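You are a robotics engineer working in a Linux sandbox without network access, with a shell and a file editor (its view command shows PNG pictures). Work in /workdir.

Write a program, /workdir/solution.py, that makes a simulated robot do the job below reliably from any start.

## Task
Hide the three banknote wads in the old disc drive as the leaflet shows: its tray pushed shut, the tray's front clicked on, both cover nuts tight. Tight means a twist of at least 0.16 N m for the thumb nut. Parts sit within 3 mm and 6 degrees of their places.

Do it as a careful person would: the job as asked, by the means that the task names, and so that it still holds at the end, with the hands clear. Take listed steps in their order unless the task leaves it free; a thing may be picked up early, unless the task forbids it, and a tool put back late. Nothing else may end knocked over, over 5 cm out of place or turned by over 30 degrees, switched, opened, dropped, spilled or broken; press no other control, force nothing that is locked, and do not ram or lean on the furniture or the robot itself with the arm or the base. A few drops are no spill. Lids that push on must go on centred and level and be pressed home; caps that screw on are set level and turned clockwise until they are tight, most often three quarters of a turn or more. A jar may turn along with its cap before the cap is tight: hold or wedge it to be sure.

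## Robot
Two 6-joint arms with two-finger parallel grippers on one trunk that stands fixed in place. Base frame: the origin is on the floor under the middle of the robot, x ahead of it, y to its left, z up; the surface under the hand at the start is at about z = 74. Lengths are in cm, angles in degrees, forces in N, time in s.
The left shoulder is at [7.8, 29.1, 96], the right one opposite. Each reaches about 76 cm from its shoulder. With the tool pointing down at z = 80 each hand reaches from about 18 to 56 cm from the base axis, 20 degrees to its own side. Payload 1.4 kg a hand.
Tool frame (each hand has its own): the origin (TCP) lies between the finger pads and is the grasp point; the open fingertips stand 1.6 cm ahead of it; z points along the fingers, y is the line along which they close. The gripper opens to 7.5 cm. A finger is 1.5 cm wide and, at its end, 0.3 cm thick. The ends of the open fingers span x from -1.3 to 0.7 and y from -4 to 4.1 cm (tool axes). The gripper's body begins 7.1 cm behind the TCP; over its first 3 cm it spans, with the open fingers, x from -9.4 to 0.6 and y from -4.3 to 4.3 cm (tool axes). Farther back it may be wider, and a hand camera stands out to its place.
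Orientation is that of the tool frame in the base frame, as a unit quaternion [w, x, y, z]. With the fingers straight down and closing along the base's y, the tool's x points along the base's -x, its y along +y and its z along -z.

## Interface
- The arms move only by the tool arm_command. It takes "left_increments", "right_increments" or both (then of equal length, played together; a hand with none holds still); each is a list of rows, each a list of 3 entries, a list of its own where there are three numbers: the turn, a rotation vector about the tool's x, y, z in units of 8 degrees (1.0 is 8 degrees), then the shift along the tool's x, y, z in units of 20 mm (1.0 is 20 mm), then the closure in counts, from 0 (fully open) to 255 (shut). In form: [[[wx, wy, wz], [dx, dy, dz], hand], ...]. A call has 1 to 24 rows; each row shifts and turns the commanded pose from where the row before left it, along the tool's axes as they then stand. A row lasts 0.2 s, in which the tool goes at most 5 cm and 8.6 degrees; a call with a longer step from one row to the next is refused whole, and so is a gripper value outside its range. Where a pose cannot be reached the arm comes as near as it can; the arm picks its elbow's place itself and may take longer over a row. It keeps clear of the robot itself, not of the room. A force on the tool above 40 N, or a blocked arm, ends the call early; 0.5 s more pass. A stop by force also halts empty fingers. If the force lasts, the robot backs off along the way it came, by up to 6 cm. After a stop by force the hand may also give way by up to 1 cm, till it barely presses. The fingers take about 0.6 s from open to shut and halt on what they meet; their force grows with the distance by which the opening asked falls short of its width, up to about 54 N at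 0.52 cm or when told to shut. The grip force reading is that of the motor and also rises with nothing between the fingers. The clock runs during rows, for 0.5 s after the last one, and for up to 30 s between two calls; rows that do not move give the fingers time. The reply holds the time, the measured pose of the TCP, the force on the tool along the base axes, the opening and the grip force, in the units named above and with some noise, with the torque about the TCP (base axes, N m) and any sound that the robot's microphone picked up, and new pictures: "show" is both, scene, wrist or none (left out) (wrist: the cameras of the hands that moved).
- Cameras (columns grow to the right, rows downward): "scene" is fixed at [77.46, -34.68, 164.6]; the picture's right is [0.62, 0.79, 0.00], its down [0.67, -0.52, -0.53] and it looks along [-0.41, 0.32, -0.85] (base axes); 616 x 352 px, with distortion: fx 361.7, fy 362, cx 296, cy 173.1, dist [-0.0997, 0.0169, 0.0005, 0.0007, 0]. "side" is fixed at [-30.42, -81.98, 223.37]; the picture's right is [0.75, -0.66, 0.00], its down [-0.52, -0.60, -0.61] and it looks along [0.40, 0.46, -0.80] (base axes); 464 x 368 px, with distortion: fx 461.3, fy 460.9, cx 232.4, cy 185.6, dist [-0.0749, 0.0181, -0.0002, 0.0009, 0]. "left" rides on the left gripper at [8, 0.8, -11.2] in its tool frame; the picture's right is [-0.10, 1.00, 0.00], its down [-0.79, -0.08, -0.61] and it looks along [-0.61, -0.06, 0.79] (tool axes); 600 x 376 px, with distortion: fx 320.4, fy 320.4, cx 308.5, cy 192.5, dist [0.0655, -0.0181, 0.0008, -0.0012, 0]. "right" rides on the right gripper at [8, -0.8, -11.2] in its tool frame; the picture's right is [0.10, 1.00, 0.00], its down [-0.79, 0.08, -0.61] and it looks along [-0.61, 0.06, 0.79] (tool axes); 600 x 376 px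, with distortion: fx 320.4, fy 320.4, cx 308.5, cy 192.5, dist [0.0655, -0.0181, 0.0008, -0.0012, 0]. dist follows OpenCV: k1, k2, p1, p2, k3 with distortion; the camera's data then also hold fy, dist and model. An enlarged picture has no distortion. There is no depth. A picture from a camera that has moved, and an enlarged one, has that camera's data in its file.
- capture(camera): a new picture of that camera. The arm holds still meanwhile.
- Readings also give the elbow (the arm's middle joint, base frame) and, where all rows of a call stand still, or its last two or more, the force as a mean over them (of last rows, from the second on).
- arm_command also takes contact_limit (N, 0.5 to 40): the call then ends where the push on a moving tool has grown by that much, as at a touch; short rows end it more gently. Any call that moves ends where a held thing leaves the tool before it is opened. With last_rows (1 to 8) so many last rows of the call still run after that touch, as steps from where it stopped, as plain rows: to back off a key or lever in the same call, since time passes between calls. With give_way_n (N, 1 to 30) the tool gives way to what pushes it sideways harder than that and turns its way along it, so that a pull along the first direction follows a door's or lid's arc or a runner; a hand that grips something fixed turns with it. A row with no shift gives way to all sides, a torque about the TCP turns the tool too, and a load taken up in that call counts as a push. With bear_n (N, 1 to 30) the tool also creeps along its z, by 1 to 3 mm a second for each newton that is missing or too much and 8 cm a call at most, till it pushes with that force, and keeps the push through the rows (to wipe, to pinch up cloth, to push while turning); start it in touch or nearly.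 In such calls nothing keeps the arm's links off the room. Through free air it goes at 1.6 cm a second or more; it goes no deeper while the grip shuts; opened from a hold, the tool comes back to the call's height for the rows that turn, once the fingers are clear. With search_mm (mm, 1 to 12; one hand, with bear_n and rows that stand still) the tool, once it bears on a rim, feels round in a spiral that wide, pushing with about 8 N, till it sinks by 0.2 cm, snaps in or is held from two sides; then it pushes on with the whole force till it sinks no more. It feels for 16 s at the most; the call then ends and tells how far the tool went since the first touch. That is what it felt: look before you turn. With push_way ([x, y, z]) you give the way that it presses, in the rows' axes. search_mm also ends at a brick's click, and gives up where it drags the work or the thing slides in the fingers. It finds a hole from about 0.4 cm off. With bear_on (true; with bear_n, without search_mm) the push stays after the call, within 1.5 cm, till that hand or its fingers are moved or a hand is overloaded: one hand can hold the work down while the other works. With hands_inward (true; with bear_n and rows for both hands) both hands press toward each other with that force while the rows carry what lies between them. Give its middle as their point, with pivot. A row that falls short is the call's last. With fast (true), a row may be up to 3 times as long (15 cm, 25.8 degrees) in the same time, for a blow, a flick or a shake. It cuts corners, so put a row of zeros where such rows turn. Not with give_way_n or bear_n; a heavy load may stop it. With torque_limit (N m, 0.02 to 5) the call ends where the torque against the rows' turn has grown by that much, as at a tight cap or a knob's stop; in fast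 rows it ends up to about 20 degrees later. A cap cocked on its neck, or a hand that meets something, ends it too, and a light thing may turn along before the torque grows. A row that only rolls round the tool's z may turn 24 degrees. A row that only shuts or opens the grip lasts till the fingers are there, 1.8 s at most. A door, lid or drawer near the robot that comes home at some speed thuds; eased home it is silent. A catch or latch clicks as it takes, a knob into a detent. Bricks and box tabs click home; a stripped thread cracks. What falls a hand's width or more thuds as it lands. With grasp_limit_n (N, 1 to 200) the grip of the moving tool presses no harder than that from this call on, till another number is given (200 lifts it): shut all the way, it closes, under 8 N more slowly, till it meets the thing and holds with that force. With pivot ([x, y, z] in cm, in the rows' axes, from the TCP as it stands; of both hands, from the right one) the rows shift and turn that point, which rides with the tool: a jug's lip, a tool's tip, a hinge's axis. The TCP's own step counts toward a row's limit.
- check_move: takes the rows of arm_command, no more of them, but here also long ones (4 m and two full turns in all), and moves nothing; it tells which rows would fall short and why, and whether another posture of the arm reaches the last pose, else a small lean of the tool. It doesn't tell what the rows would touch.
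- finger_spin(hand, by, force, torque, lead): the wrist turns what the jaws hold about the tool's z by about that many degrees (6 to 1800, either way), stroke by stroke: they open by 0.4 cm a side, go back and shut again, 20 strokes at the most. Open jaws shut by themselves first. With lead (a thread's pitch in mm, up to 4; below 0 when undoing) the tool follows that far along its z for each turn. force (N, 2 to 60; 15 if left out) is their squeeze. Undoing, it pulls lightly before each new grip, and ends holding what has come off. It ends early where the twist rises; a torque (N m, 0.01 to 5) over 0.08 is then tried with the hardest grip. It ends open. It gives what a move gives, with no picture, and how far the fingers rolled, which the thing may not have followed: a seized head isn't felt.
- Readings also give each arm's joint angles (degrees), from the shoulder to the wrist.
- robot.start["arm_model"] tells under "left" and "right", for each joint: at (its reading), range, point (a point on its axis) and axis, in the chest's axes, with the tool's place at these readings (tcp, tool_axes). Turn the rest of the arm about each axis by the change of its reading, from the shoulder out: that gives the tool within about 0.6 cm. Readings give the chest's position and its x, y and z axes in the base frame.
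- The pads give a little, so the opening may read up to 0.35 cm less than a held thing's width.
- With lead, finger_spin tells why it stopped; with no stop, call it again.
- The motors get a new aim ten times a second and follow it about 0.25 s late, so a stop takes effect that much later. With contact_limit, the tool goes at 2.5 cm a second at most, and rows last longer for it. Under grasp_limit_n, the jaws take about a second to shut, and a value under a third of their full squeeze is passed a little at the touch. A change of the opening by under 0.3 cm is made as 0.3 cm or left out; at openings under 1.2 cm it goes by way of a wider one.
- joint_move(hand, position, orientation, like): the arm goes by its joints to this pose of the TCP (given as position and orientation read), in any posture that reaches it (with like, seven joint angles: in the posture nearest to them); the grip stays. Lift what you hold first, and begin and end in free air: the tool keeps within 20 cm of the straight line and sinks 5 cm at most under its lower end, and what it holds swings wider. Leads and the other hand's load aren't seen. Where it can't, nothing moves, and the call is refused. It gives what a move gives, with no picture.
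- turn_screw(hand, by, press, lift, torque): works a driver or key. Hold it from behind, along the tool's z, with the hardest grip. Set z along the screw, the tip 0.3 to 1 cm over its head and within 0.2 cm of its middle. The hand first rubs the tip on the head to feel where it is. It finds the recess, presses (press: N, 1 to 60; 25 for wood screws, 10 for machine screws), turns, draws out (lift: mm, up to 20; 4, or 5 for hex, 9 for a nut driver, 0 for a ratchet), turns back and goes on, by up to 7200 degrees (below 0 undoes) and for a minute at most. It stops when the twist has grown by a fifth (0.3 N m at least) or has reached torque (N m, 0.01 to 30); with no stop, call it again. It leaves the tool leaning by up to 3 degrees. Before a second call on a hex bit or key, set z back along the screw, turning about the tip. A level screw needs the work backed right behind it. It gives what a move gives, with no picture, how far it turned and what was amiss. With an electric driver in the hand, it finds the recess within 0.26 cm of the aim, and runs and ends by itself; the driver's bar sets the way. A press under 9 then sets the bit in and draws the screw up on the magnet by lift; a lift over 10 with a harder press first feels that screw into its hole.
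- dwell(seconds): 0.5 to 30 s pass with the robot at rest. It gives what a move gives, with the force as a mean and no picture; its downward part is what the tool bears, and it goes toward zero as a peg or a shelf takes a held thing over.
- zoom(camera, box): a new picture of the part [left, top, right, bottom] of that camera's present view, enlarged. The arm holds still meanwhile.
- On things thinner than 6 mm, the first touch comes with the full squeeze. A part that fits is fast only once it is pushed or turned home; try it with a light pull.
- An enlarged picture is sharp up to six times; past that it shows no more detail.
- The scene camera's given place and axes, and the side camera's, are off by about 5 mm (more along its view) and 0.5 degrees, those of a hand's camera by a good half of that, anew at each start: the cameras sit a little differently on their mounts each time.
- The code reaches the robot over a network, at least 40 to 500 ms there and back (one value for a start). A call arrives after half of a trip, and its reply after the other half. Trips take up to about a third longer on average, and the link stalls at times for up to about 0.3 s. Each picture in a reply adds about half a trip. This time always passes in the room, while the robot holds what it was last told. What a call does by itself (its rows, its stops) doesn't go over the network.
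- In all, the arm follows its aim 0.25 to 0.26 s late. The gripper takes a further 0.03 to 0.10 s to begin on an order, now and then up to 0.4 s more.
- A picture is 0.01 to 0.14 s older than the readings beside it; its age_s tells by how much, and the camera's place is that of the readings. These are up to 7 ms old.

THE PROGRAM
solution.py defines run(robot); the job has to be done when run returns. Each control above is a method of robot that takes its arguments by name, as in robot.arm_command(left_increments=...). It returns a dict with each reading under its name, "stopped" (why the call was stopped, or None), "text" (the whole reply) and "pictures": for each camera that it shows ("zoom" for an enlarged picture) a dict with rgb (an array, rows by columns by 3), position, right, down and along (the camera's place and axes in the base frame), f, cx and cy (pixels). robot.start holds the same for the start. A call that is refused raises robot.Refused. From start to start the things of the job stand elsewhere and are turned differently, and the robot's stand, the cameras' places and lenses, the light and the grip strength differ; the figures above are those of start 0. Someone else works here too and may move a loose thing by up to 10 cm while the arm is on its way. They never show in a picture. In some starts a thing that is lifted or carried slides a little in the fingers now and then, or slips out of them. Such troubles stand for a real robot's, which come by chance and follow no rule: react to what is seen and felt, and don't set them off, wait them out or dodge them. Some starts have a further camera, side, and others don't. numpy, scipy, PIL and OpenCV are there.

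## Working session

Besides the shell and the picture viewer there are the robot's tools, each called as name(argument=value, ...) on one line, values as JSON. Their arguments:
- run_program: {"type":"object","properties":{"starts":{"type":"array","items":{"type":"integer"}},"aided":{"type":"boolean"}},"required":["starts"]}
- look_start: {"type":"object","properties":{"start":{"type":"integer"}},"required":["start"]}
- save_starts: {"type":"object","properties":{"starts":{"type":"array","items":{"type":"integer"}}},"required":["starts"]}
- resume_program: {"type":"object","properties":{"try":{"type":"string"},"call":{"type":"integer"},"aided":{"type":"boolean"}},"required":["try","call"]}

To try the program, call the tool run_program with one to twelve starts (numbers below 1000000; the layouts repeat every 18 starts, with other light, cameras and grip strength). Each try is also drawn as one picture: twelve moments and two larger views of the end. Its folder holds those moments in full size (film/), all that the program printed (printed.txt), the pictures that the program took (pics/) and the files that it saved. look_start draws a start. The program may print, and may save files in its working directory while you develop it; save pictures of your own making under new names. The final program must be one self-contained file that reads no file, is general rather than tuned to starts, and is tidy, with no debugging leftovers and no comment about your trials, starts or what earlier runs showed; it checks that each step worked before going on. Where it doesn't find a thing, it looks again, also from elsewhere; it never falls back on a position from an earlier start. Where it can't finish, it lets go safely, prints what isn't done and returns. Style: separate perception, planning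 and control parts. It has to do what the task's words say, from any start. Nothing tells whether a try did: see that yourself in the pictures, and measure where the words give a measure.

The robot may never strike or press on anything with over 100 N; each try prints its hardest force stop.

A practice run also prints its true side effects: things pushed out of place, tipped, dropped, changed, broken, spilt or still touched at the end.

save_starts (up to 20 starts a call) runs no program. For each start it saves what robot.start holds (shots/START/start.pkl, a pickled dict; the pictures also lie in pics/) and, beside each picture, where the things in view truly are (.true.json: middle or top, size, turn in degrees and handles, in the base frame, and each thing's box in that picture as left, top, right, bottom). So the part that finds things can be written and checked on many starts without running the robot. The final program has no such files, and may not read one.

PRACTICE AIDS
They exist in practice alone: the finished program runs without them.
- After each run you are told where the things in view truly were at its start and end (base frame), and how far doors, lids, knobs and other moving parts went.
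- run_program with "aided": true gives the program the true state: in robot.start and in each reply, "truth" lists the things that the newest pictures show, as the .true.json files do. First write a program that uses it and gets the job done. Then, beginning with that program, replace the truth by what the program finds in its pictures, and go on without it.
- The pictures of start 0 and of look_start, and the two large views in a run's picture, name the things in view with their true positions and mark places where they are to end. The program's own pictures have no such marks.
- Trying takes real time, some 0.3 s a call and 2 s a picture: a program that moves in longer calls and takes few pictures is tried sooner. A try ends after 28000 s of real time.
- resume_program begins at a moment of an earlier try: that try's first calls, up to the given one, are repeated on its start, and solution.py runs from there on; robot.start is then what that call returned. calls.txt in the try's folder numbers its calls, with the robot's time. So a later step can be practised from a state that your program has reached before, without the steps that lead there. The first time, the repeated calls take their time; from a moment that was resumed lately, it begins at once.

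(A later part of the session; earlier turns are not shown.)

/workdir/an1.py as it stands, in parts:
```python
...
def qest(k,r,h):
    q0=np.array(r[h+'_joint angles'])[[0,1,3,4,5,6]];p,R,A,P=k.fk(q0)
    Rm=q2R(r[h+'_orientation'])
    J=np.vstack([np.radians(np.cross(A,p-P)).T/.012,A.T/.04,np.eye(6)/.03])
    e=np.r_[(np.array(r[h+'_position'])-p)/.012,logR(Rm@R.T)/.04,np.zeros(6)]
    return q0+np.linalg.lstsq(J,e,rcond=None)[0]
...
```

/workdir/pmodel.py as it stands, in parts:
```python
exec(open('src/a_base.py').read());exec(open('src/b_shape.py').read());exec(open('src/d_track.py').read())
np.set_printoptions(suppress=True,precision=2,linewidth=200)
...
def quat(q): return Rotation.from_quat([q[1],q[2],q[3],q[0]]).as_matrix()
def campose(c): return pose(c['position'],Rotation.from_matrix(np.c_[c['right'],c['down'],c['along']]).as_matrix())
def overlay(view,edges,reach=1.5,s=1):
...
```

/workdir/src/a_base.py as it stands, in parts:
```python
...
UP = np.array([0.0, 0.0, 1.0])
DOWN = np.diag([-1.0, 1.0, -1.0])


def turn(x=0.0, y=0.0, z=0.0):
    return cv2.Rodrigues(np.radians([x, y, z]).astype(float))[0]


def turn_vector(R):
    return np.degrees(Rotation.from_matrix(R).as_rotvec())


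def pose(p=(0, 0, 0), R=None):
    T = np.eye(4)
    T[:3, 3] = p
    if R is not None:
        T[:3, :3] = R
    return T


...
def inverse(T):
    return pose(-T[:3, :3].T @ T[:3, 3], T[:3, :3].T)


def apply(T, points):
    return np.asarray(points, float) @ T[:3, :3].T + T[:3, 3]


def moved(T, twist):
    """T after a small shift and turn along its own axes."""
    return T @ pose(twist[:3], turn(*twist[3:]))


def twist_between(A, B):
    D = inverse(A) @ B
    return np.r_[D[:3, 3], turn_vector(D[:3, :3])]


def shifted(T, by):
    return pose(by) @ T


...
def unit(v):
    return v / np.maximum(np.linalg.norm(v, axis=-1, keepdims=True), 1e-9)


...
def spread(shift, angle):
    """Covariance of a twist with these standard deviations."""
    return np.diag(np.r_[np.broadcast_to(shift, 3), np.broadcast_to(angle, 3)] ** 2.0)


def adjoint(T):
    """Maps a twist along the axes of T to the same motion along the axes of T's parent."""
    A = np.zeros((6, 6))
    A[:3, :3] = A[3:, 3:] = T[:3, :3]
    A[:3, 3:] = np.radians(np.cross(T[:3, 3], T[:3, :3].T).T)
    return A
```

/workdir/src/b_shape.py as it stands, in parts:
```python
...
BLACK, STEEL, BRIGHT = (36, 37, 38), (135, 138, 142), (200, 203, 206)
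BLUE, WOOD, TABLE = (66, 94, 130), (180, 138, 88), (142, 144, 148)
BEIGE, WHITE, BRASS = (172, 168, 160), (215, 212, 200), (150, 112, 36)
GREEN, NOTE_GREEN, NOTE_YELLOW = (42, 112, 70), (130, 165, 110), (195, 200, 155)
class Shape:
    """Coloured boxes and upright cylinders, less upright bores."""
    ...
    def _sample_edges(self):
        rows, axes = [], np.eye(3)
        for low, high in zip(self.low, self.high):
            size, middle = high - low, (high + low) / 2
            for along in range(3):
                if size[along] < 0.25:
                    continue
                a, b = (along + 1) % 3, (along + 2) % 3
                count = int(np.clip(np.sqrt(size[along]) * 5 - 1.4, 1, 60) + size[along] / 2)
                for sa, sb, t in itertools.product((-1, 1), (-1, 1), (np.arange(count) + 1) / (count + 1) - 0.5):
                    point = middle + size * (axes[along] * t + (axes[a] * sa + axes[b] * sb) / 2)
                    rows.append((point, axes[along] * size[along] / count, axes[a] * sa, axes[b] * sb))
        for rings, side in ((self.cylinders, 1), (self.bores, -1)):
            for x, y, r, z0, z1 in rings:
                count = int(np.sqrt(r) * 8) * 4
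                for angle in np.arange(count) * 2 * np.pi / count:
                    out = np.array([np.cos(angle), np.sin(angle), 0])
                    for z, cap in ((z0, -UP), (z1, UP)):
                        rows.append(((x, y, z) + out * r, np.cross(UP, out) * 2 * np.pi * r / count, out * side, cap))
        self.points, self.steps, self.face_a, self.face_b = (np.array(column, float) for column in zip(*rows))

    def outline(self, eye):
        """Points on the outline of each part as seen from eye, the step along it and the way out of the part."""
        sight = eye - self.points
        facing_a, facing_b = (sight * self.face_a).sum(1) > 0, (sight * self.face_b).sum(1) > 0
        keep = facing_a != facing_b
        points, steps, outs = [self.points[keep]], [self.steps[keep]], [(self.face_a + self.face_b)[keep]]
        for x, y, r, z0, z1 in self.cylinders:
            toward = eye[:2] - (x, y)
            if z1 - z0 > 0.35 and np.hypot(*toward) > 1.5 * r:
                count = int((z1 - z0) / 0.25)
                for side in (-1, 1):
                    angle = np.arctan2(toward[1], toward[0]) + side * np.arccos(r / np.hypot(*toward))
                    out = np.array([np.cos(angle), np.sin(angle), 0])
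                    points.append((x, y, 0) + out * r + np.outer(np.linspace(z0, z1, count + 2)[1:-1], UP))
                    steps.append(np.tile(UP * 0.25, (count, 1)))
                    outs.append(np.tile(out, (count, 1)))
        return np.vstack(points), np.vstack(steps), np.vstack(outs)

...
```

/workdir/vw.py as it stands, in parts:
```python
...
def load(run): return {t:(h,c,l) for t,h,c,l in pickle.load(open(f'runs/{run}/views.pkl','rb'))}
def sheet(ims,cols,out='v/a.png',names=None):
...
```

View /workdir/v/a.png

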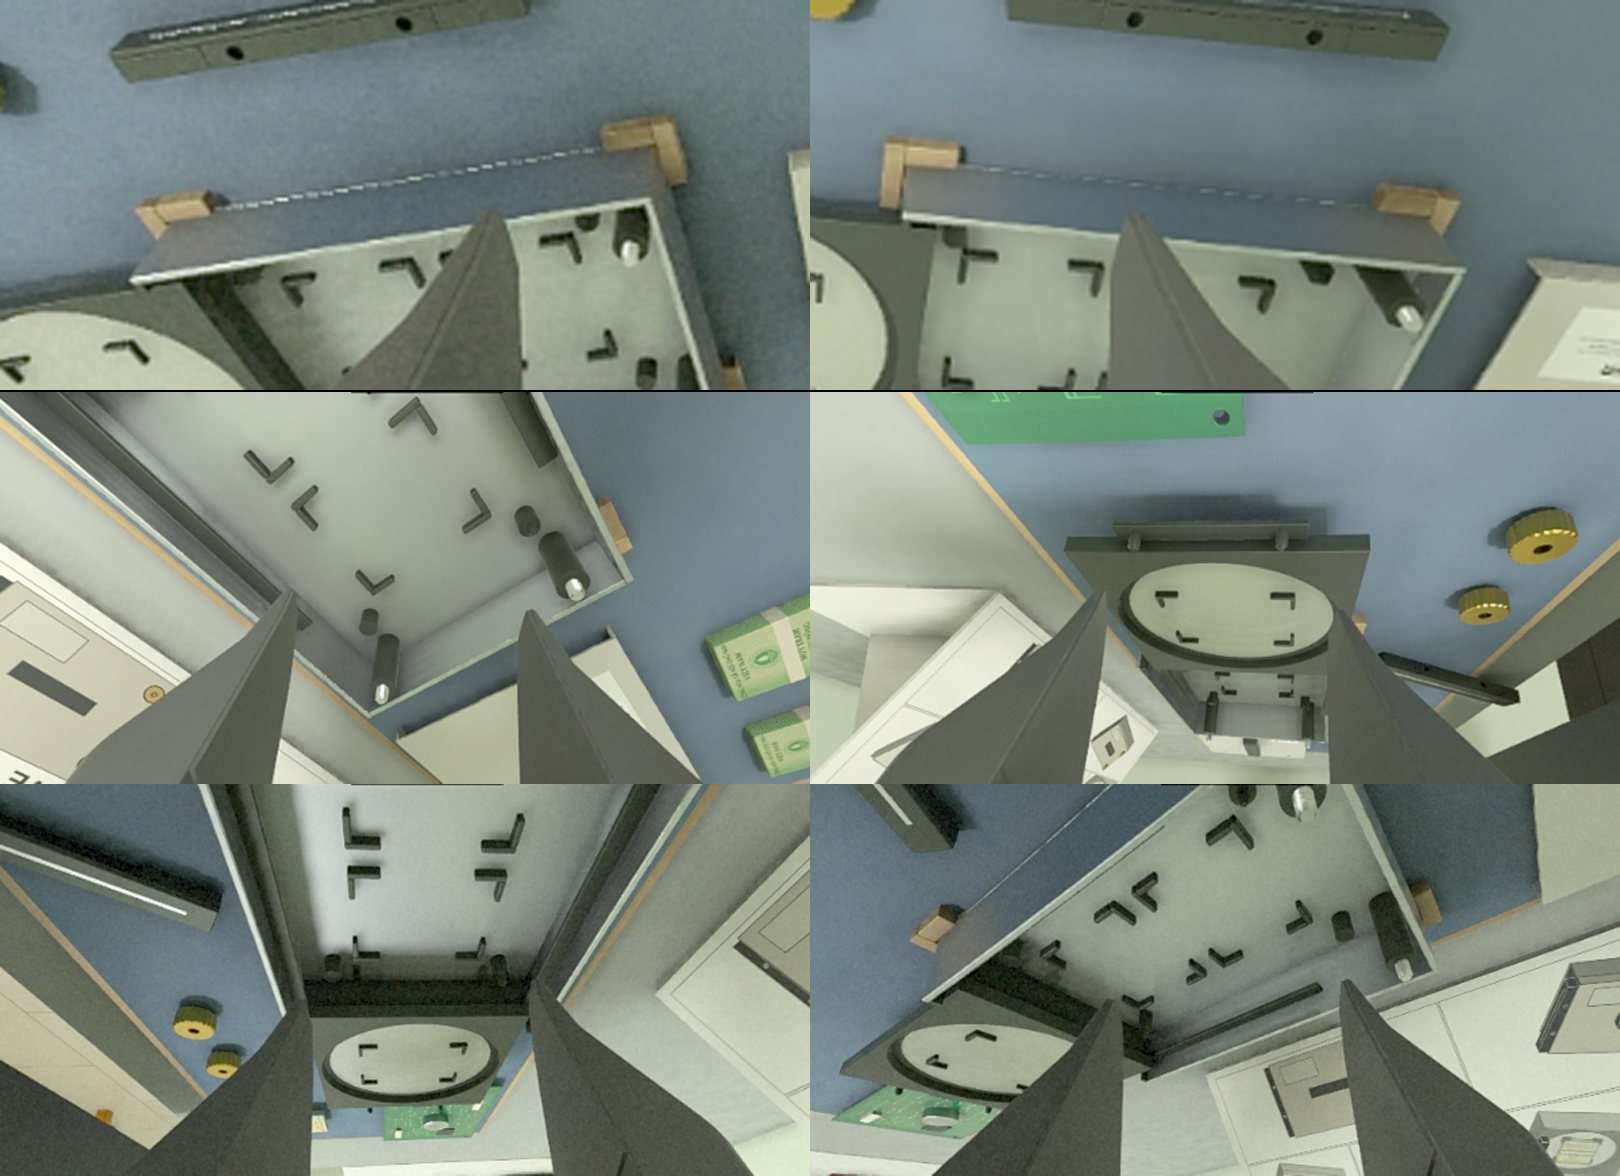

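```bash
cd /workdir && mkdir -p old && cp -r src old/src1 && sed -i 's#src/#old/src1/#g' pmodel.py && python3 - <<'EOF'
s=open('src/a_base.py').read()
s=s.replace('''DOWN = np.diag([-1.0, 1.0, -1.0])
''','''DOWN = np.diag([-1.0, 1.0, -1.0])
SIDES = (-1, 1)
CORNERS = list(itertools.product(SIDES, SIDES))
''')
s+='''

def grid(*axes):
    return np.stack(np.meshgrid(*axes, indexing="ij"), -1).reshape(-1, len(axes))


def steps(reach, step):
    count = int(np.ceil(reach / step))
    return np.arange(-count, count + 1) * step
'''
open('src/a_base.py','w').write(s)
s=open('src/b_shape.py').read()
s=s.replace("self.steps","self.strides").replace("points, steps, outs","points, strides, outs").replace("steps.append","strides.append").replace("np.vstack(steps)","np.vstack(strides)").replace("the step along it","the stride along it")
s=s.rstrip('\n')+'''

    def distance(self, points):
        """Signed distance from each point to the shape, measured along the axes."""
        def to_rings(rings):
            aside = np.linalg.norm(points[:, None, :2] - rings[:, :2], axis=2) - rings[:, 2]
            return np.maximum(aside, np.maximum(rings[:, 3] - points[:, 2:], points[:, 2:] - rings[:, 4]))

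        to_boxes = np.maximum(self.low - points[:, None], points[:, None] - self.high).max(2)
        nearest = np.hstack([to_boxes, to_rings(self.cylinders)]).min(1)
        return np.maximum(nearest, -to_rings(self.bores + (0, 0, 0, 0, 9)).min(1, initial=np.inf))

'''
open('src/b_shape.py','w').write(s)
EOF
cat > src/c_models.py <<'EOF'

def brackets(y, half, arm, thickness, z, colour):
    """Four corner brackets round a pocket with these half sizes."""
    boxes = []
    for a, b in CORNERS:
        inner, outer = np.array(half) * (a, b), np.add(half, thickness) * (a, b)
        boxes.append(((inner[0], outer[0]), (y + inner[1] - b * arm, y + outer[1]), z, colour))
        boxes.append(((inner[0] - a * arm, inner[0]), (y + inner[1], y + outer[1]), z, colour))
    return boxes


def wall(x, y):
    return [(x, y, (0, 4.12), STEEL), (x, y, (4.12, 4.14), BRIGHT)]


def wad(half_x, half_y, height, colour):
    return Shape([((-half_x, half_x), (-half_y, half_y), (0, height), colour)])


TABLE_TOP, BOARD_THICKNESS = 74.0, 0.8
BOARD_X, BOARD_Y = (-18.48, 11.48), (-43.0, 37.0)
POCKETS, STUDS, STUD_TOP = (-4.4, 2.6), [(-5.2, 8.7), (5.2, 8.7)], 5.1
TRAY_TRAVEL, TRAY_MIDDLE, TRAY_FACE = 12.5, -3.12, -10.0

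BOARD = Shape([(BOARD_X, BOARD_Y, (-BOARD_THICKNESS, -0.02), WOOD),
               (np.add(BOARD_X, (0.56, -0.56)), np.add(BOARD_Y, (0.56, -0.56)), (-0.1, 0), BLUE),
               *(((a * 7.35, a * 8.15), (b * 7.6, b * 10.05), (0, 0.8), WOOD) for a, b in CORNERS),
               *(((a * 5.4, a * 8.15), (b * 10.05, b * 10.85), (0, 0.8), WOOD) for a, b in CORNERS)])
DRIVE = Shape([((-7.3, 7.3), (-10, 10), (0, 0.26), STEEL), *wall((-7.3, 7.3), (9.73, 10)),
               *(box for a in SIDES for box in wall((a * 7.03, a * 7.3), (-10, 10))),
               *(((a * 6.23, a * 7.03), (-9.9, 4.2), (2.47, 2.72), BLACK) for a in SIDES),
               *(box for y in POCKETS for box in brackets(y, (3.36, 2.66), 1.2, 0.25, (0.26, 0.81), BLACK))],
              [*((a * 4.8, y, 0.49, (0.26, 1.5), BLACK) for a in SIDES for y in (-7.8, 6.6)),
               (-4.8, 6.6, 0.2, (1.5, 2.0), BLACK), (4.8, -7.8, 0.2, (1.5, 2.0), BLACK),
               *((x, y, 0.68, (0.26, 4.2), BLACK) for x, y in STUDS),
               *((x, y, 0.29, (4.2, STUD_TOP), BRIGHT) for x, y in STUDS)])
TRAY = Shape([((-6.39, 6.39), (TRAY_FACE, 3.77), (2.82, 3.64), BLACK),
              ((-4, 4), (-10.9, TRAY_FACE), (2.84, 3.04), BLACK)],
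             [(a * 3.0, -10.55, 0.21, (3.04, 3.85), BLACK) for a in SIDES], [(0, TRAY_MIDDLE, 6.13, (3.0, 3.64))])
TRAY_BED = Shape(brackets(TRAY_MIDDLE, (3.33, 2.62), 0.97, 0.25, (3.05, 3.35), BLACK),
                 [(0, TRAY_MIDDLE, 5.6, (3.02, 3.05), BEIGE)])
THICK_WAD = wad(3.22, 2.52, 1.03, NOTE_GREEN)
SLIM_WAD = wad(3.18, 2.51, 0.58, NOTE_YELLOW)
CARD = Shape([((-5.6, 5.6), (-8, 8), (0, 0.17), GREEN),
              *(((a * 0.8, a * 2.8), (-a * 3.81, -a * 5.81), (0.17, 0.33), BLACK) for a in SIDES),
              *(((a * 3.53, a * 4.19), (a * 3.04, a * 5.59), (0.17, 0.56), WHITE) for a in SIDES)],
             [(0, 0, 1.4, (0.17, 1.1), GREEN), (0, 0, 1.4, (1.1, 1.12), BRIGHT)],
             [(a * 4.8, -a * 7.2, 0.3, (0, 0.17)) for a in SIDES])
COVER = Shape([((-7.56, 7.56), (-10.12, 10.12), (1.2, 1.4), BEIGE), ((-0.91, 0.91), (-4.04, 4.29), (1.4, 2.58), BLACK),
               *(((a * 7.35, a * 7.56), (-10.12, 10.12), (0, 1.2), BEIGE) for a in SIDES),
               ((-7.56, 7.56), (9.91, 10.12), (0, 1.2), BEIGE)],
              bores=[(x, 8.59, 0.41, (1.2, 1.4)) for x, _ in STUDS])
FRONT = Shape([((0.45, 0.6), (-7.15, 7.15), (-0.76, 0.76), BLACK), ((-0.6, 0.45), (-4.12, 4.12), (-0.4, 0.76), BLACK),
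               *(((-0.6, 0.45), (a * 4.12, a * 7.15), (-0.76, 0.76), BLACK) for a in SIDES),
               ((0.6, 0.61), (-6, 6), (-0.11, 0.11), BRIGHT)],
              bores=[(-0.1, a * 3.0, 0.31, (-0.76, 0.76)) for a in SIDES])
NUT = Shape(cylinders=[(0, 0, 1.15, (0, 1.38), (90, 72, 30)), (0, 0, 1.15, (1.38, 1.4), BRASS),
                       (0, 0, 0.33, (1.4, 1.403), BLACK)])
GROUND = Shape([((-300, 300), (-300, 300), (-1.0, -0.9), BLUE)])

# A finger in tool axes, with y counted outward from its pad: its outline seen from the hand's camera, and
# cross sections given as z, front x, back x and thickness.
FINGER_OUTLINE = np.array([(0.35, 2.42, -5.2), (0.33, 0.74, -1.15), (0.29, 0.27, 1.6), (0.29, 0, 1.6),
                           (-0.81, 0, 1.6), (-2.07, 0, 0.21), (-2.9, 0.06, -0.7), (-4.47, 0.17, -2.5)])
FINGER_SECTIONS = np.array([(1.6, 0.29, -0.81, 0.27), (-1.15, 0.33, -3.3, 0.74), (-5.2, 0.35, -7.5, 2.42),
                            (-7.1, 0.6, -9.4, 3.0)])
HAND_POINTS = np.vstack([grid((-9.4, -4.4, 0.6), (-4.3, 0, 4.3), (-7.1, -10.1)),
                         grid((6.0,), (-3, 0, 3), (-12.5,)), grid((10.0,), (-3, 0, 3), (-9.5, -12.5))])
WIDEST = 7.49


def finger_points(opening, side, heights):
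    """Corners of one finger's cross sections at these places along the tool."""
    front, back, thickness = (np.interp(-heights, -FINGER_SECTIONS[:, 0], column) for column in FINGER_SECTIONS.T[1:])
    return np.vstack([np.c_[back + (front - back) * share, side * (opening / 2 + thickness * out), heights]
                      for share in (0, 0.5, 1) for out in (0, 1)])


def gripper_points(opening):
    heights = np.r_[np.arange(1.6, -3, -0.5), -4, -5.2]
    return np.vstack([*(finger_points(opening, side, heights) for side in SIDES), HAND_POINTS])

EOF
cat > src/d_track.py <<'EOF'

# ======================================================================================================================
# Perception
# ======================================================================================================================

class Body:
    """A shape with a pose, in the world or (when held) in the hand. With a spread, a fit may move it."""

    def __init__(self, shape, place=None, spread=None, held=False):
        self.shape, self.spread, self.held = shape, spread, held
        self.pose = np.eye(4) if place is None else place
        self.match, self.seen, self.doubt = 0.0, 0.0, spread

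    def edges(self, view, scene):
        """The outline points that the view should show, with the colour step expected across each."""
        to_camera = view.to_camera(self)
        points, strides, outs = self.shape.outline(inverse(to_camera)[:3, 3])
        local = apply(to_camera, points)
        shown = (local[:, 2] > 3) & view.shows(view.pixels(local))
        local, points, strides, outs = local[shown], points[shown], strides[shown], outs[shown]
        rays = unit(local)
        across = unit(np.cross(rays, strides @ to_camera[:3, :3].T))
        across *= np.sign((across * (outs @ to_camera[:3, :3].T)).sum(1, keepdims=True))
        probes = [rays + across * offset / view.focal[0] for offset in (-0.064, -1.3, 1.3)]
        depth, colour = view.cast(scene, unit(np.vstack(probes)))
        on_edge, inside, outside = colour.reshape(3, -1, 3)
        contrast = (outside - inside) / (outside + inside + 30)
        keep = abs(depth[:len(rays)] - np.linalg.norm(local, axis=1)) < 0.12
        keep &= (np.linalg.norm(contrast, axis=1) > 0.13) & (abs(on_edge - inside).sum(1) < 1)
        grey = contrast.mean(1, keepdims=True)
        coloured = np.linalg.norm(contrast - grey, axis=1, keepdims=True) > 0.7 * abs(grey)
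        return Edges(self, points[keep], strides[keep], outs[keep], unit(contrast - 0.85 * grey * coloured)[keep])


class Fingers(Body):
    """The two dark fingers, as the camera of their own hand sees them."""

    def __init__(self, opening, spread):
        super().__init__(None, None, spread, held=True)
        self.opening = opening

    def edges(self, view, scene):
        points, strides, outs = [], [], []
        for side in SIDES:
            outline = (FINGER_OUTLINE + (0, self.opening / 2, 0)) * (1, side, 1)
            for start, end in zip(outline, outline[1:]):
                count = max(1, int(np.linalg.norm(end - start) / 0.2))
                for share in (np.arange(count) + 0.5) / count:
                    points.append(start + (end - start) * share)
                    strides.append((end - start) / count * 2)
                    outs.append(side * unit(np.cross(points[-1] - view.mount[:3, 3], end - start)))
        return Edges(self, np.array(points), np.array(strides), np.array(outs), unit(np.ones((len(points), 3))))


class View:
    """One picture, freed of distortion, and the pose of what carries the camera."""

    def __init__(self, picture, carrier, mount=None):
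        self.focal = np.array([picture["f"], picture.get("fy", picture["f"])])
        self.centre = np.array([picture["cx"], picture["cy"]])
        self.rgb = picture["rgb"].astype(np.float32)
        self.usable = np.ones(self.rgb.shape[:2], np.uint8)
        if picture.get("dist") is not None:
            lens = np.array([[self.focal[0], 0, self.centre[0]], [0, self.focal[1], self.centre[1]], [0, 0, 1]])
            source = cv2.initUndistortRectifyMap(lens, np.array(picture["dist"]), None, lens,
                                                 self.usable.shape[::-1], cv2.CV_32FC1)
            self.rgb = cv2.remap(self.rgb, *source, cv2.INTER_CUBIC, borderMode=cv2.BORDER_REPLICATE)
            self.usable = cv2.erode(cv2.remap(self.usable, *source, cv2.INTER_NEAREST), np.ones((5, 5)))
        self.smooth = cv2.GaussianBlur(np.maximum(self.rgb, 0), (0, 0), 0.7)
        self.carrier, self.mount = carrier, np.eye(4) if mount is None else mount
        self.doubt, self.maps = None, None

    @property
    def camera(self):
        return self.carrier @ self.mount

    def pixels(self, local):
        return np.clip(local[..., :2] / np.maximum(local[..., 2:], 1e-3), -3, 3) * self.focal + self.centre

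    def to_camera(self, body):
        return inverse(self.mount if body.held else self.camera) @ body.pose

    def sample(self, pixels):
        return cv2.remap(self.smooth, pixels.astype(np.float32), None, cv2.INTER_LINEAR)

    def shows(self, pixels):
        column, row = np.round(pixels[..., 0]).astype(int), np.round(pixels[..., 1]).astype(int)
        height, width = self.usable.shape
        inside = (column > 1) & (column < width - 2) & (row > 1) & (row < height - 2)
        return inside & (self.usable[row * inside, column * inside] > 0)

    def hide(self, local, margin):
        """Marks the hull of these points (camera axes) as not usable."""
        hull = cv2.convexHull(np.round(self.pixels(local)).astype(np.int32))
        cv2.fillConvexPoly(self.usable, hull, 0)
        cv2.polylines(self.usable, [hull], True, 0, max(1, int(2 * margin * self.focal[0] / 320)))

    def hide_gripper(self, opening):
        back = inverse(self.mount)
        for side, k in itertools.product(SIDES, range(len(FINGER_SECTIONS) - 1)):
            self.hide(apply(back, finger_points(opening, side, FINGER_SECTIONS[k:k + 2, 0])), 2.5)
        self.hide(apply(back, grid((-9.4, 0.6), (-9, 9), (-5.8, -12))), 2.5)

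    def cast(self, bodies, rays):
        depth, colour = np.full(len(rays), np.inf), np.tile(np.array(TABLE, float), (len(rays), 1))
        for body in bodies:
            back = inverse(self.to_camera(body))
            distance, found = body.shape.cast(back[:3, 3], rays @ back[:3, :3].T)
            nearer = distance < depth
            depth[nearer], colour[nearer] = distance[nearer], found[nearer]
        return depth, colour

    def colours(self, body, points, scene):
        """The colours at these points of a body, and which of the points can be seen."""
        local = apply(self.to_camera(body), points)
        pixels = self.pixels(local)
        free = self.cast(scene, unit(local))[0] > np.linalg.norm(local, axis=1) - 0.15
        return self.sample(pixels[None])[0], self.shows(pixels) & free

    def scan(self, edges, shifts):
        """How well the edges fit, at a coarse scale, after each of these shifts (camera axes)."""
        self.maps = self.maps or EdgeMaps(self)
        total, weights = np.zeros(len(shifts), np.float32), 5.0
        for e in edges:
            _, normals, weight = e.in_picture(self)
            for k, point in enumerate(apply(self.to_camera(e.body), e.points)):
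                total += self.maps.strength(self.pixels(point + shifts), normals[k], e.contrast[k]) * weight[k]
            weights += weight.sum()
        return total / weights


class EdgeMaps:
    """For each direction and colour step, how strong an edge lies near each place of a view."""

    CELL, UNSEEN = 3, 0.08

    def __init__(self, view):
        self.usable, self.maps = view.usable > 0, {}
        level = cv2.blur(view.smooth, (7, 7)) + 15
        self.slopes = [cv2.Sobel(view.smooth, cv2.CV_32F, *way) / 4 / level for way in ((1, 0), (0, 1))]

    def strength(self, pixels, normal, contrast):
        key = (round(np.arctan2(normal[1], normal[0]) * 8 / np.pi) % 16, *np.round(contrast * 2.2))
        if key not in self.maps:
            gx, gy = (cv2.transform(slope, np.float32([unit(np.array(key[1:]))])) for slope in self.slopes)
            c, s = np.float32([np.cos(key[0] * np.pi / 8), np.sin(key[0] * np.pi / 8)])
            strength = np.maximum(gx * c + gy * s - 1.5 * abs(gy * c - gx * s) - 0.03, 0)
            strength = np.where(self.usable, strength / (strength + 0.12), np.float32(self.UNSEEN))
            strength = cv2.blur(cv2.dilate(strength, np.ones((self.CELL, self.CELL))), (self.CELL, self.CELL))
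            self.maps[key] = np.pad(strength[1::self.CELL, 1::self.CELL], 1, constant_values=self.UNSEEN)
        coarse = self.maps[key]
        cells = np.clip((pixels + 0.5) / self.CELL + 1, 0, np.subtract(coarse.shape[::-1], 1)).astype(int)
        return coarse[cells[:, 1], cells[:, 0]]


class Edges:
    """Outline points of a body, each with the stride to the next, the way out and the colour step that way."""

    def __init__(self, body, points, strides, outs, contrast):
        self.body, self.points, self.strides, self.outs, self.contrast = body, points, strides, outs, contrast

    def in_picture(self, view):
        """Pixels, outward normals and weights of the points."""
        to_camera = view.to_camera(self.body)
        pixels = view.pixels(apply(to_camera, self.points))
        along = (view.pixels(apply(to_camera, self.points + self.strides * 0.1)) - pixels) * 10
        normals = unit(along[:, ::-1] * (1, -1))
        out = view.pixels(apply(to_camera, self.points + self.outs * 0.01)) - pixels
        normals *= np.where((out * normals).sum(1, keepdims=True) < 0, -1, 1)
        return pixels, normals, np.minimum(1.0, np.linalg.norm(along, axis=1) / 6)

    def search(self, view, reach):
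        """Finds the edge across each point. Returns the found pixels, the normals and a weight for each."""
        pixels, normals, weights = self.in_picture(view)
        if not len(pixels):
            return pixels, normals, weights
        span = np.arange(-int(2 * reach) - 3, int(2 * reach) + 4)
        line = pixels[:, None] + normals[:, None] * span[:, None]
        sideways = normals[:, None, ::-1] * (1.2, -1.2)
        profile = sum(view.sample(line + sideways * k) for k in (-1, 0, 1)) / 3
        level = cv2.blur(profile, (9, 1), borderType=cv2.BORDER_REPLICATE)[:, 1:-1] + 15
        slope = (profile[:, 2:] - profile[:, :-2]) * view.shows(line)[:, 1:-1, None]
        sharp = (slope * self.contrast[:, None]).sum(2)
        strength = (slope / level * self.contrast[:, None]).sum(2)[:, 1:-1]
        left, middle, right = sharp[:, :-2], sharp[:, 1:-1], sharp[:, 2:]
        peak = (middle >= left) & (middle > right) & (strength > 0.05) & (middle > 4)
        score = peak * strength / (strength * peak + 0.25) * np.exp(-0.5 * (span[2:-2] / reach) ** 2)
        best = (np.arange(len(pixels)), score.argmax(1))
        offset = span[2:-2][best[1]] + (right - left)[best] / np.maximum(2 * (2 * middle - left - right)[best], 1e-6)
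        found = peak[best] * np.minimum(1.0, strength[best] / 0.2)
        return pixels + normals * (offset * peak[best])[:, None], normals, weights * found


def track(view, bodies, carrier_spread, reaches=(8, 5, 3, 2, 1.5), others=(), expected=None):
    """Fits the camera's carrier and all movable bodies to the edges in a view; others only hide things.

    expected holds the poses that the spreads refer to, carrier first, if the fit is to begin elsewhere.
    """
    scene = [body for body in (*bodies, *others) if body.shape is not None]
    movable = [body for body in bodies if body.spread is not None]
    expected = expected or [view.carrier] + [body.pose for body in movable]
    weights = [np.linalg.inv(s) for s in [carrier_spread] + [body.spread for body in movable]]
    size = 6 * len(expected)
    for number, reach in enumerate(reaches):
        if number % 2 == 0:
            edges = [body.edges(view, scene) for body in bodies]
        found = [e.search(view, reach) for e in edges]
        for softness in (1.0, 0.6, 0.4):
            H, g = np.zeros((size, size)), np.zeros(size)
            for k, now in enumerate([view.carrier] + [body.pose for body in movable]):
                H[6 * k:6 * k + 6, 6 * k:6 * k + 6] = weights[k]
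                g[6 * k:6 * k + 6] = weights[k] @ twist_between(now, expected[k])
            for e, (targets, normals, weight) in zip(edges, found):
                to_camera = view.to_camera(e.body)
                local = apply(to_camera, e.points)
                miss = ((targets - view.pixels(local)) * normals).sum(1)
                pull = normals * view.focal / local[:, 2:]
                pull = np.c_[pull, -(pull * local[:, :2]).sum(1) / local[:, 2]]
                in_camera = np.c_[pull, np.radians(np.cross(local, pull))]
                J = np.zeros((len(miss), size))
                if not e.body.held:
                    J[:, :6] = -in_camera @ adjoint(inverse(view.mount))
                if e.body.spread is not None:
                    k = 6 * movable.index(e.body) + 6
                    J[:, k:k + 6] = in_camera @ adjoint(to_camera)
                weight = weight / (1 + (miss / (reach * softness)) ** 2) ** 2 / (1.0 + 0.4 * reach) ** 2
                H += J.T @ (J * weight[:, None])
                g += J.T @ (miss * weight)
            step = np.linalg.solve(H, g)
            view.carrier = moved(view.carrier, step[:6])
            for k, body in enumerate(movable, 1):
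                body.pose = moved(body.pose, step[6 * k:6 * k + 6])
    doubt = np.linalg.inv(H)
    view.doubt = doubt[:6, :6]
    for k, body in enumerate(movable, 1):
        body.doubt = doubt[6 * k:6 * k + 6, 6 * k:6 * k + 6]
    for e, (targets, normals, weight) in zip(edges, found):
        pixels, _, full = e.in_picture(view)
        close = np.exp(-0.5 * (((targets - pixels) * normals).sum(1) / (0.6 + view.focal[0] / 800)) ** 2)
        e.body.seen = full.sum()
        e.body.match = (weight * close).sum() / (full.sum() + 2)
    return overall_match(bodies)


def overall_match(bodies):
    return sum(body.match * body.seen for body in bodies) / (sum(body.seen for body in bodies) + 5)


def peaks(scores, places, count, apart):
    """Indices of the best scores whose places lie apart from each other."""
    found, scores = [], np.array(scores, float)
    while len(found) < count and scores.max() > 0:
        found.append(scores.argmax())
        scores[np.linalg.norm(places - places[found[-1]], axis=1) < apart] = 0
    return found


def register(view, bodies, carrier_spread, reach, turns, others=(), heights=(-0.6, 0.6), tries=4):
    """Like track, for a camera whose pose is only roughly known: searches over turns and shifts first."""
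    prior, places = view.carrier, [body.pose for body in bodies]
    expected = [prior] + [body.pose for body in bodies if body.spread is not None]
    edges = [body.edges(view, [*bodies, *others]) for body in bodies if not body.held]
    points = np.vstack([apply(e.body.pose, e.points) for e in edges])
    if len(points) < 10:
        return 0.0
    middle = np.median(points, axis=0)
    step = 3.5 * np.linalg.norm(middle - view.camera[:3, 3]) / view.focal[0]
    shifts = grid(steps(reach, step), steps(reach, step), heights)
    guesses = []
    for angle in turns:
        view.carrier = pose(middle, turn(z=angle)) @ pose(-middle) @ prior
        scores = view.scan(edges, -shifts @ view.camera[:3, :3])
        guesses += [(scores[k], shifted(view.carrier, shifts[k])) for k in peaks(scores, shifts[:, :2], 2, 2.5 * step)]

    def fit(guess, reaches):
        view.carrier = guess
        for body, place in zip(bodies, places):
            body.pose = place
        return track(view, bodies, carrier_spread, reaches, others, expected), view.carrier

    fits = [fit(guess, (7, 4, 2.5)) for _, guess in sorted(guesses, key=lambda g: -g[0])[:tries]]
    return fit(max(fits, key=lambda f: f[0])[1], (4, 3, 2, 1.5))[0]


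def camera_pose(picture):
    axes = np.c_[picture["right"], picture["down"], picture["along"]]
    return pose(picture["position"], Rotation.from_matrix(axes).as_matrix())


def find_mount(picture, mount, opening):
    """The camera's true place on the hand, from where it sees the fingers, and how well they match."""
    view = View(picture, np.eye(4), mount)
    fingers = Fingers(opening, spread(0.5, 0.35))
    shifts = grid(steps(1.1, 0.1), steps(1.1, 0.1), steps(1.4, 0.2))
    scores = view.scan([fingers.edges(view, [])], shifts)
    fits = []
    for k in peaks(scores, shifts, 3, 0.35):
        fingers.pose = pose(mount[:3, :3] @ shifts[k])
        match = track(view, [fingers], spread(1, 1), (5, 3, 2, 1.5), expected=[view.carrier, np.eye(4)])
        fits.append((inverse(fingers.pose) @ mount, match))
    return max(fits, key=lambda f: f[1])

EOF
cat > dev.py <<'EOF'
import glob,pickle,time,json,sys
for _f in sorted(glob.glob('/workdir/src/*.py')): exec(compile(open(_f).read(),_f,'exec'))
from vw import sheet,bright
np.set_printoptions(suppress=True,precision=2,linewidth=220)
def start(s): return pickle.load(open(f'/workdir/shots/{s}/start.pkl','rb'))
def read_pose(r,h):
    q=r[h+'_orientation'];return pose(r[h+'_position'],Rotation.from_quat([*q[1:],q[0]]).as_matrix())
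def overlay(view,bodies,others=(),s=1,mask=True):
    im=(255*(np.clip(view.rgb,0,255)/255)**.6)
    if mask: im[view.usable==0]*=np.array([1,.8,.8])
    im=cv2.resize(im.astype(np.uint8),None,fx=s,fy=s,interpolation=cv2.INTER_CUBIC)
    scene=[b for b in (*bodies,*others) if b.shape is not None]
    for b in bodies:
        e=b.edges(view,scene)
        px,n,w=e.in_picture(view);t,_,f=e.search(view,1.5)
        for a,b_,c,ww in zip(px,t,f,w):
            ok=c>.3*ww and np.linalg.norm(a-b_)<1.2
            cv2.circle(im,tuple(np.round(((a+.5)*s-.5)*8).astype(int)),7,(0,255,0) if ok else (255,0,0),-1,cv2.LINE_AA,3)
    return im
def truth(s):
    T={}
    for f in glob.glob(f'/workdir/shots/{s}/pics/*.true.json'):
        for t in json.load(open(f))['things']: T[(t['name'],tuple(t['centre']))]=t
    return list(T.values())
EOF
cat > t_mount.py <<'EOF'
from dev import *
ims=[];D={'left':[],'right':[]}
for s in range(18):
    st=start(s)
    for h in D:
        c=st['pictures'][h];M=inverse(read_pose(st,h))@camera_pose(c);t=time.time()
        M2,m=find_mount(c,M,st[h+'_opening'])
        d=np.r_[M2[:3,3]-M[:3,3],turn_vector(M2[:3,:3]@M[:3,:3].T)];D[h].append(d)
        print(s,h,M[:3,3],d,round(m,2),round(time.time()-t,2))
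        if s in (0,3,15):
            v=View(c,np.eye(4),M2);im=overlay(v,[Fingers(st[h+'_opening'],None)]);v.hide_gripper(st[h+'_opening']);im[v.usable==0,2]+=60;ims.append(im)
for h in D: print(h,np.mean(D[h],0),np.std(D[h],0))
sheet(ims,2)
EOF
python3 t_mount.py
```

```text
0 left [  8.04   0.79 -11.17] [-0.2   0.02 -0.26 -0.05 -0.05 -0.01] 0.83 0.11
0 right [  8.1   -0.71 -11.2 ] [-0.21 -0.22  0.19  0.11 -0.05 -0.1 ] 0.73 0.1
1 left [  8.03   0.79 -11.18] [-0.46 -0.03  0.33  0.16  0.02 -0.12] 0.82 0.1
1 right [  8.09  -0.79 -11.22] [-0.58  0.17  0.64 -0.04  0.01  0.02] 0.85 0.1
2 left [  8.03   0.78 -11.17] [-0.03  0.08 -0.28 -0.03  0.05  0.01] 0.75 0.1
2 right [  8.09  -0.87 -11.25] [-0.13  0.21  0.21 -0.15  0.03  0.06] 0.68 0.1
3 left [  7.99   0.72 -11.18] [-0.44 -0.29  0.13 -0.07 -0.03  0.01] 0.84 0.1
3 right [  8.01  -0.89 -11.23] [-0.49  0.02  0.11  0.16 -0.07 -0.1 ] 0.79 0.1
4 left [  7.95   0.79 -11.18] [-0.15  0.24  0.27  0.06  0.05 -0.02] 0.84 0.1
4 right [  7.93  -0.7  -11.26] [-0.35 -0.11  0.09 -0.15 -0.1   0.04] 0.71 0.1
5 left [  8.     0.73 -11.17] [-0.37 -0.04  0.47  0.07  0.03 -0.05] 0.69 0.1
5 right [  7.94  -0.87 -11.24] [-0.14 -0.14 -0.27 -0.24  0.05  0.09] 0.66 0.1
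6 left [  8.08   0.73 -11.21] [-0.4  -0.16  0.38 -0.36  0.13  0.15] 0.83 0.1
6 right [  8.01  -0.92 -11.28] [-0.53  0.1   0.29 -0.31 -0.04  0.15] 0.76 0.1
7 left [  7.95   0.77 -11.19] [-0.24 -0.02  0.14 -0.18 -0.    0.09] 0.8 0.1
7 right [  7.92  -0.8  -11.23] [-0.21 -0.17 -0.09 -0.15  0.08  0.1 ] 0.72 0.1
8 left [  8.04   0.74 -11.15] [-0.46 -0.12  0.22 -0.13 -0.1   0.02] 0.83 0.11
8 right [  8.08  -0.88 -11.23] [-0.26  0.37 -0.12  0.03 -0.09 -0.06] 0.72 0.1
9 left [  7.94   0.76 -11.19] [-0.18  0.02  0.06 -0.08 -0.01  0.07] 0.75 0.1
9 right [  7.9   -0.86 -11.24] [-0.12  0.3   0.32 -0.25  0.04  0.11] 0.74 0.1
10 left [  7.99   0.73 -11.16] [-0.36  0.05  0.2   0.   -0.05 -0.05] 0.75 0.1
10 right [  7.97  -0.89 -11.24] [-0.23  0.04  0.19 -0.   -0.06  0.03] 0.65 0.11
11 left [  7.95   0.78 -11.18] [-0.52  0.02  0.28 -0.01 -0.07 -0.02] 0.83 0.1
11 right [  7.88  -0.77 -11.2 ] [-0.06 -0.19  0.17  0.23 -0.1  -0.16] 0.67 0.11
12 left [  7.96   0.81 -11.16] [-0.5   0.11 -0.02 -0.01 -0.1  -0.  ] 0.71 0.11
12 right [  7.93  -0.7  -11.21] [-0.01  0.15 -0.08  0.08  0.01 -0.09] 0.71 0.1
13 left [  8.01   0.77 -11.14] [-0.37 -0.02  0.43  0.29  0.05 -0.17] 0.86 0.1
13 right [  7.99  -0.89 -11.21] [-0.43 -0.21  0.26 -0.1  -0.1   0.01] 0.78 0.11
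14 left [  8.01   0.82 -11.21] [-0.67  0.03  0.47  0.1  -0.12 -0.15] 0.76 0.1
14 right [  8.13  -0.7  -11.27] [-0.73 -0.39  0.77  0.09 -0.07 -0.06] 0.7 0.1
15 left [  7.94   0.79 -11.15] [-1.07  0.14  0.98 -0.19  0.07  0.08] 0.82 0.1
15 right [  7.91  -0.71 -11.23] [-0.19 -0.16  0.04 -0.12 -0.01  0.  ] 0.79 0.1
16 left [  7.99   0.85 -11.13] [ 0.01  0.16  0.04 -0.2  -0.1   0.07] 0.79 0.1
16 right [  7.98  -0.66 -11.23] [-0.63 -0.11  0.67 -0.07 -0.05 -0.01] 0.64 0.09
17 left [  8.07   0.72 -11.19] [-0.77  0.03  0.15 -0.17  0.    0.08] 0.63 0.09
17 right [  8.08  -0.9  -11.28] [-0.24  0.02 -0.13 -0.17  0.03  0.1 ] 0.68 0.1
left [-0.4   0.01  0.22 -0.04 -0.01  0.  ] [0.26 0.12 0.28 0.15 0.07 0.08]
right [-0.31 -0.02  0.18 -0.06 -0.03  0.01] [0.2  0.2  0.28 0.15 0.06 0.08]
```

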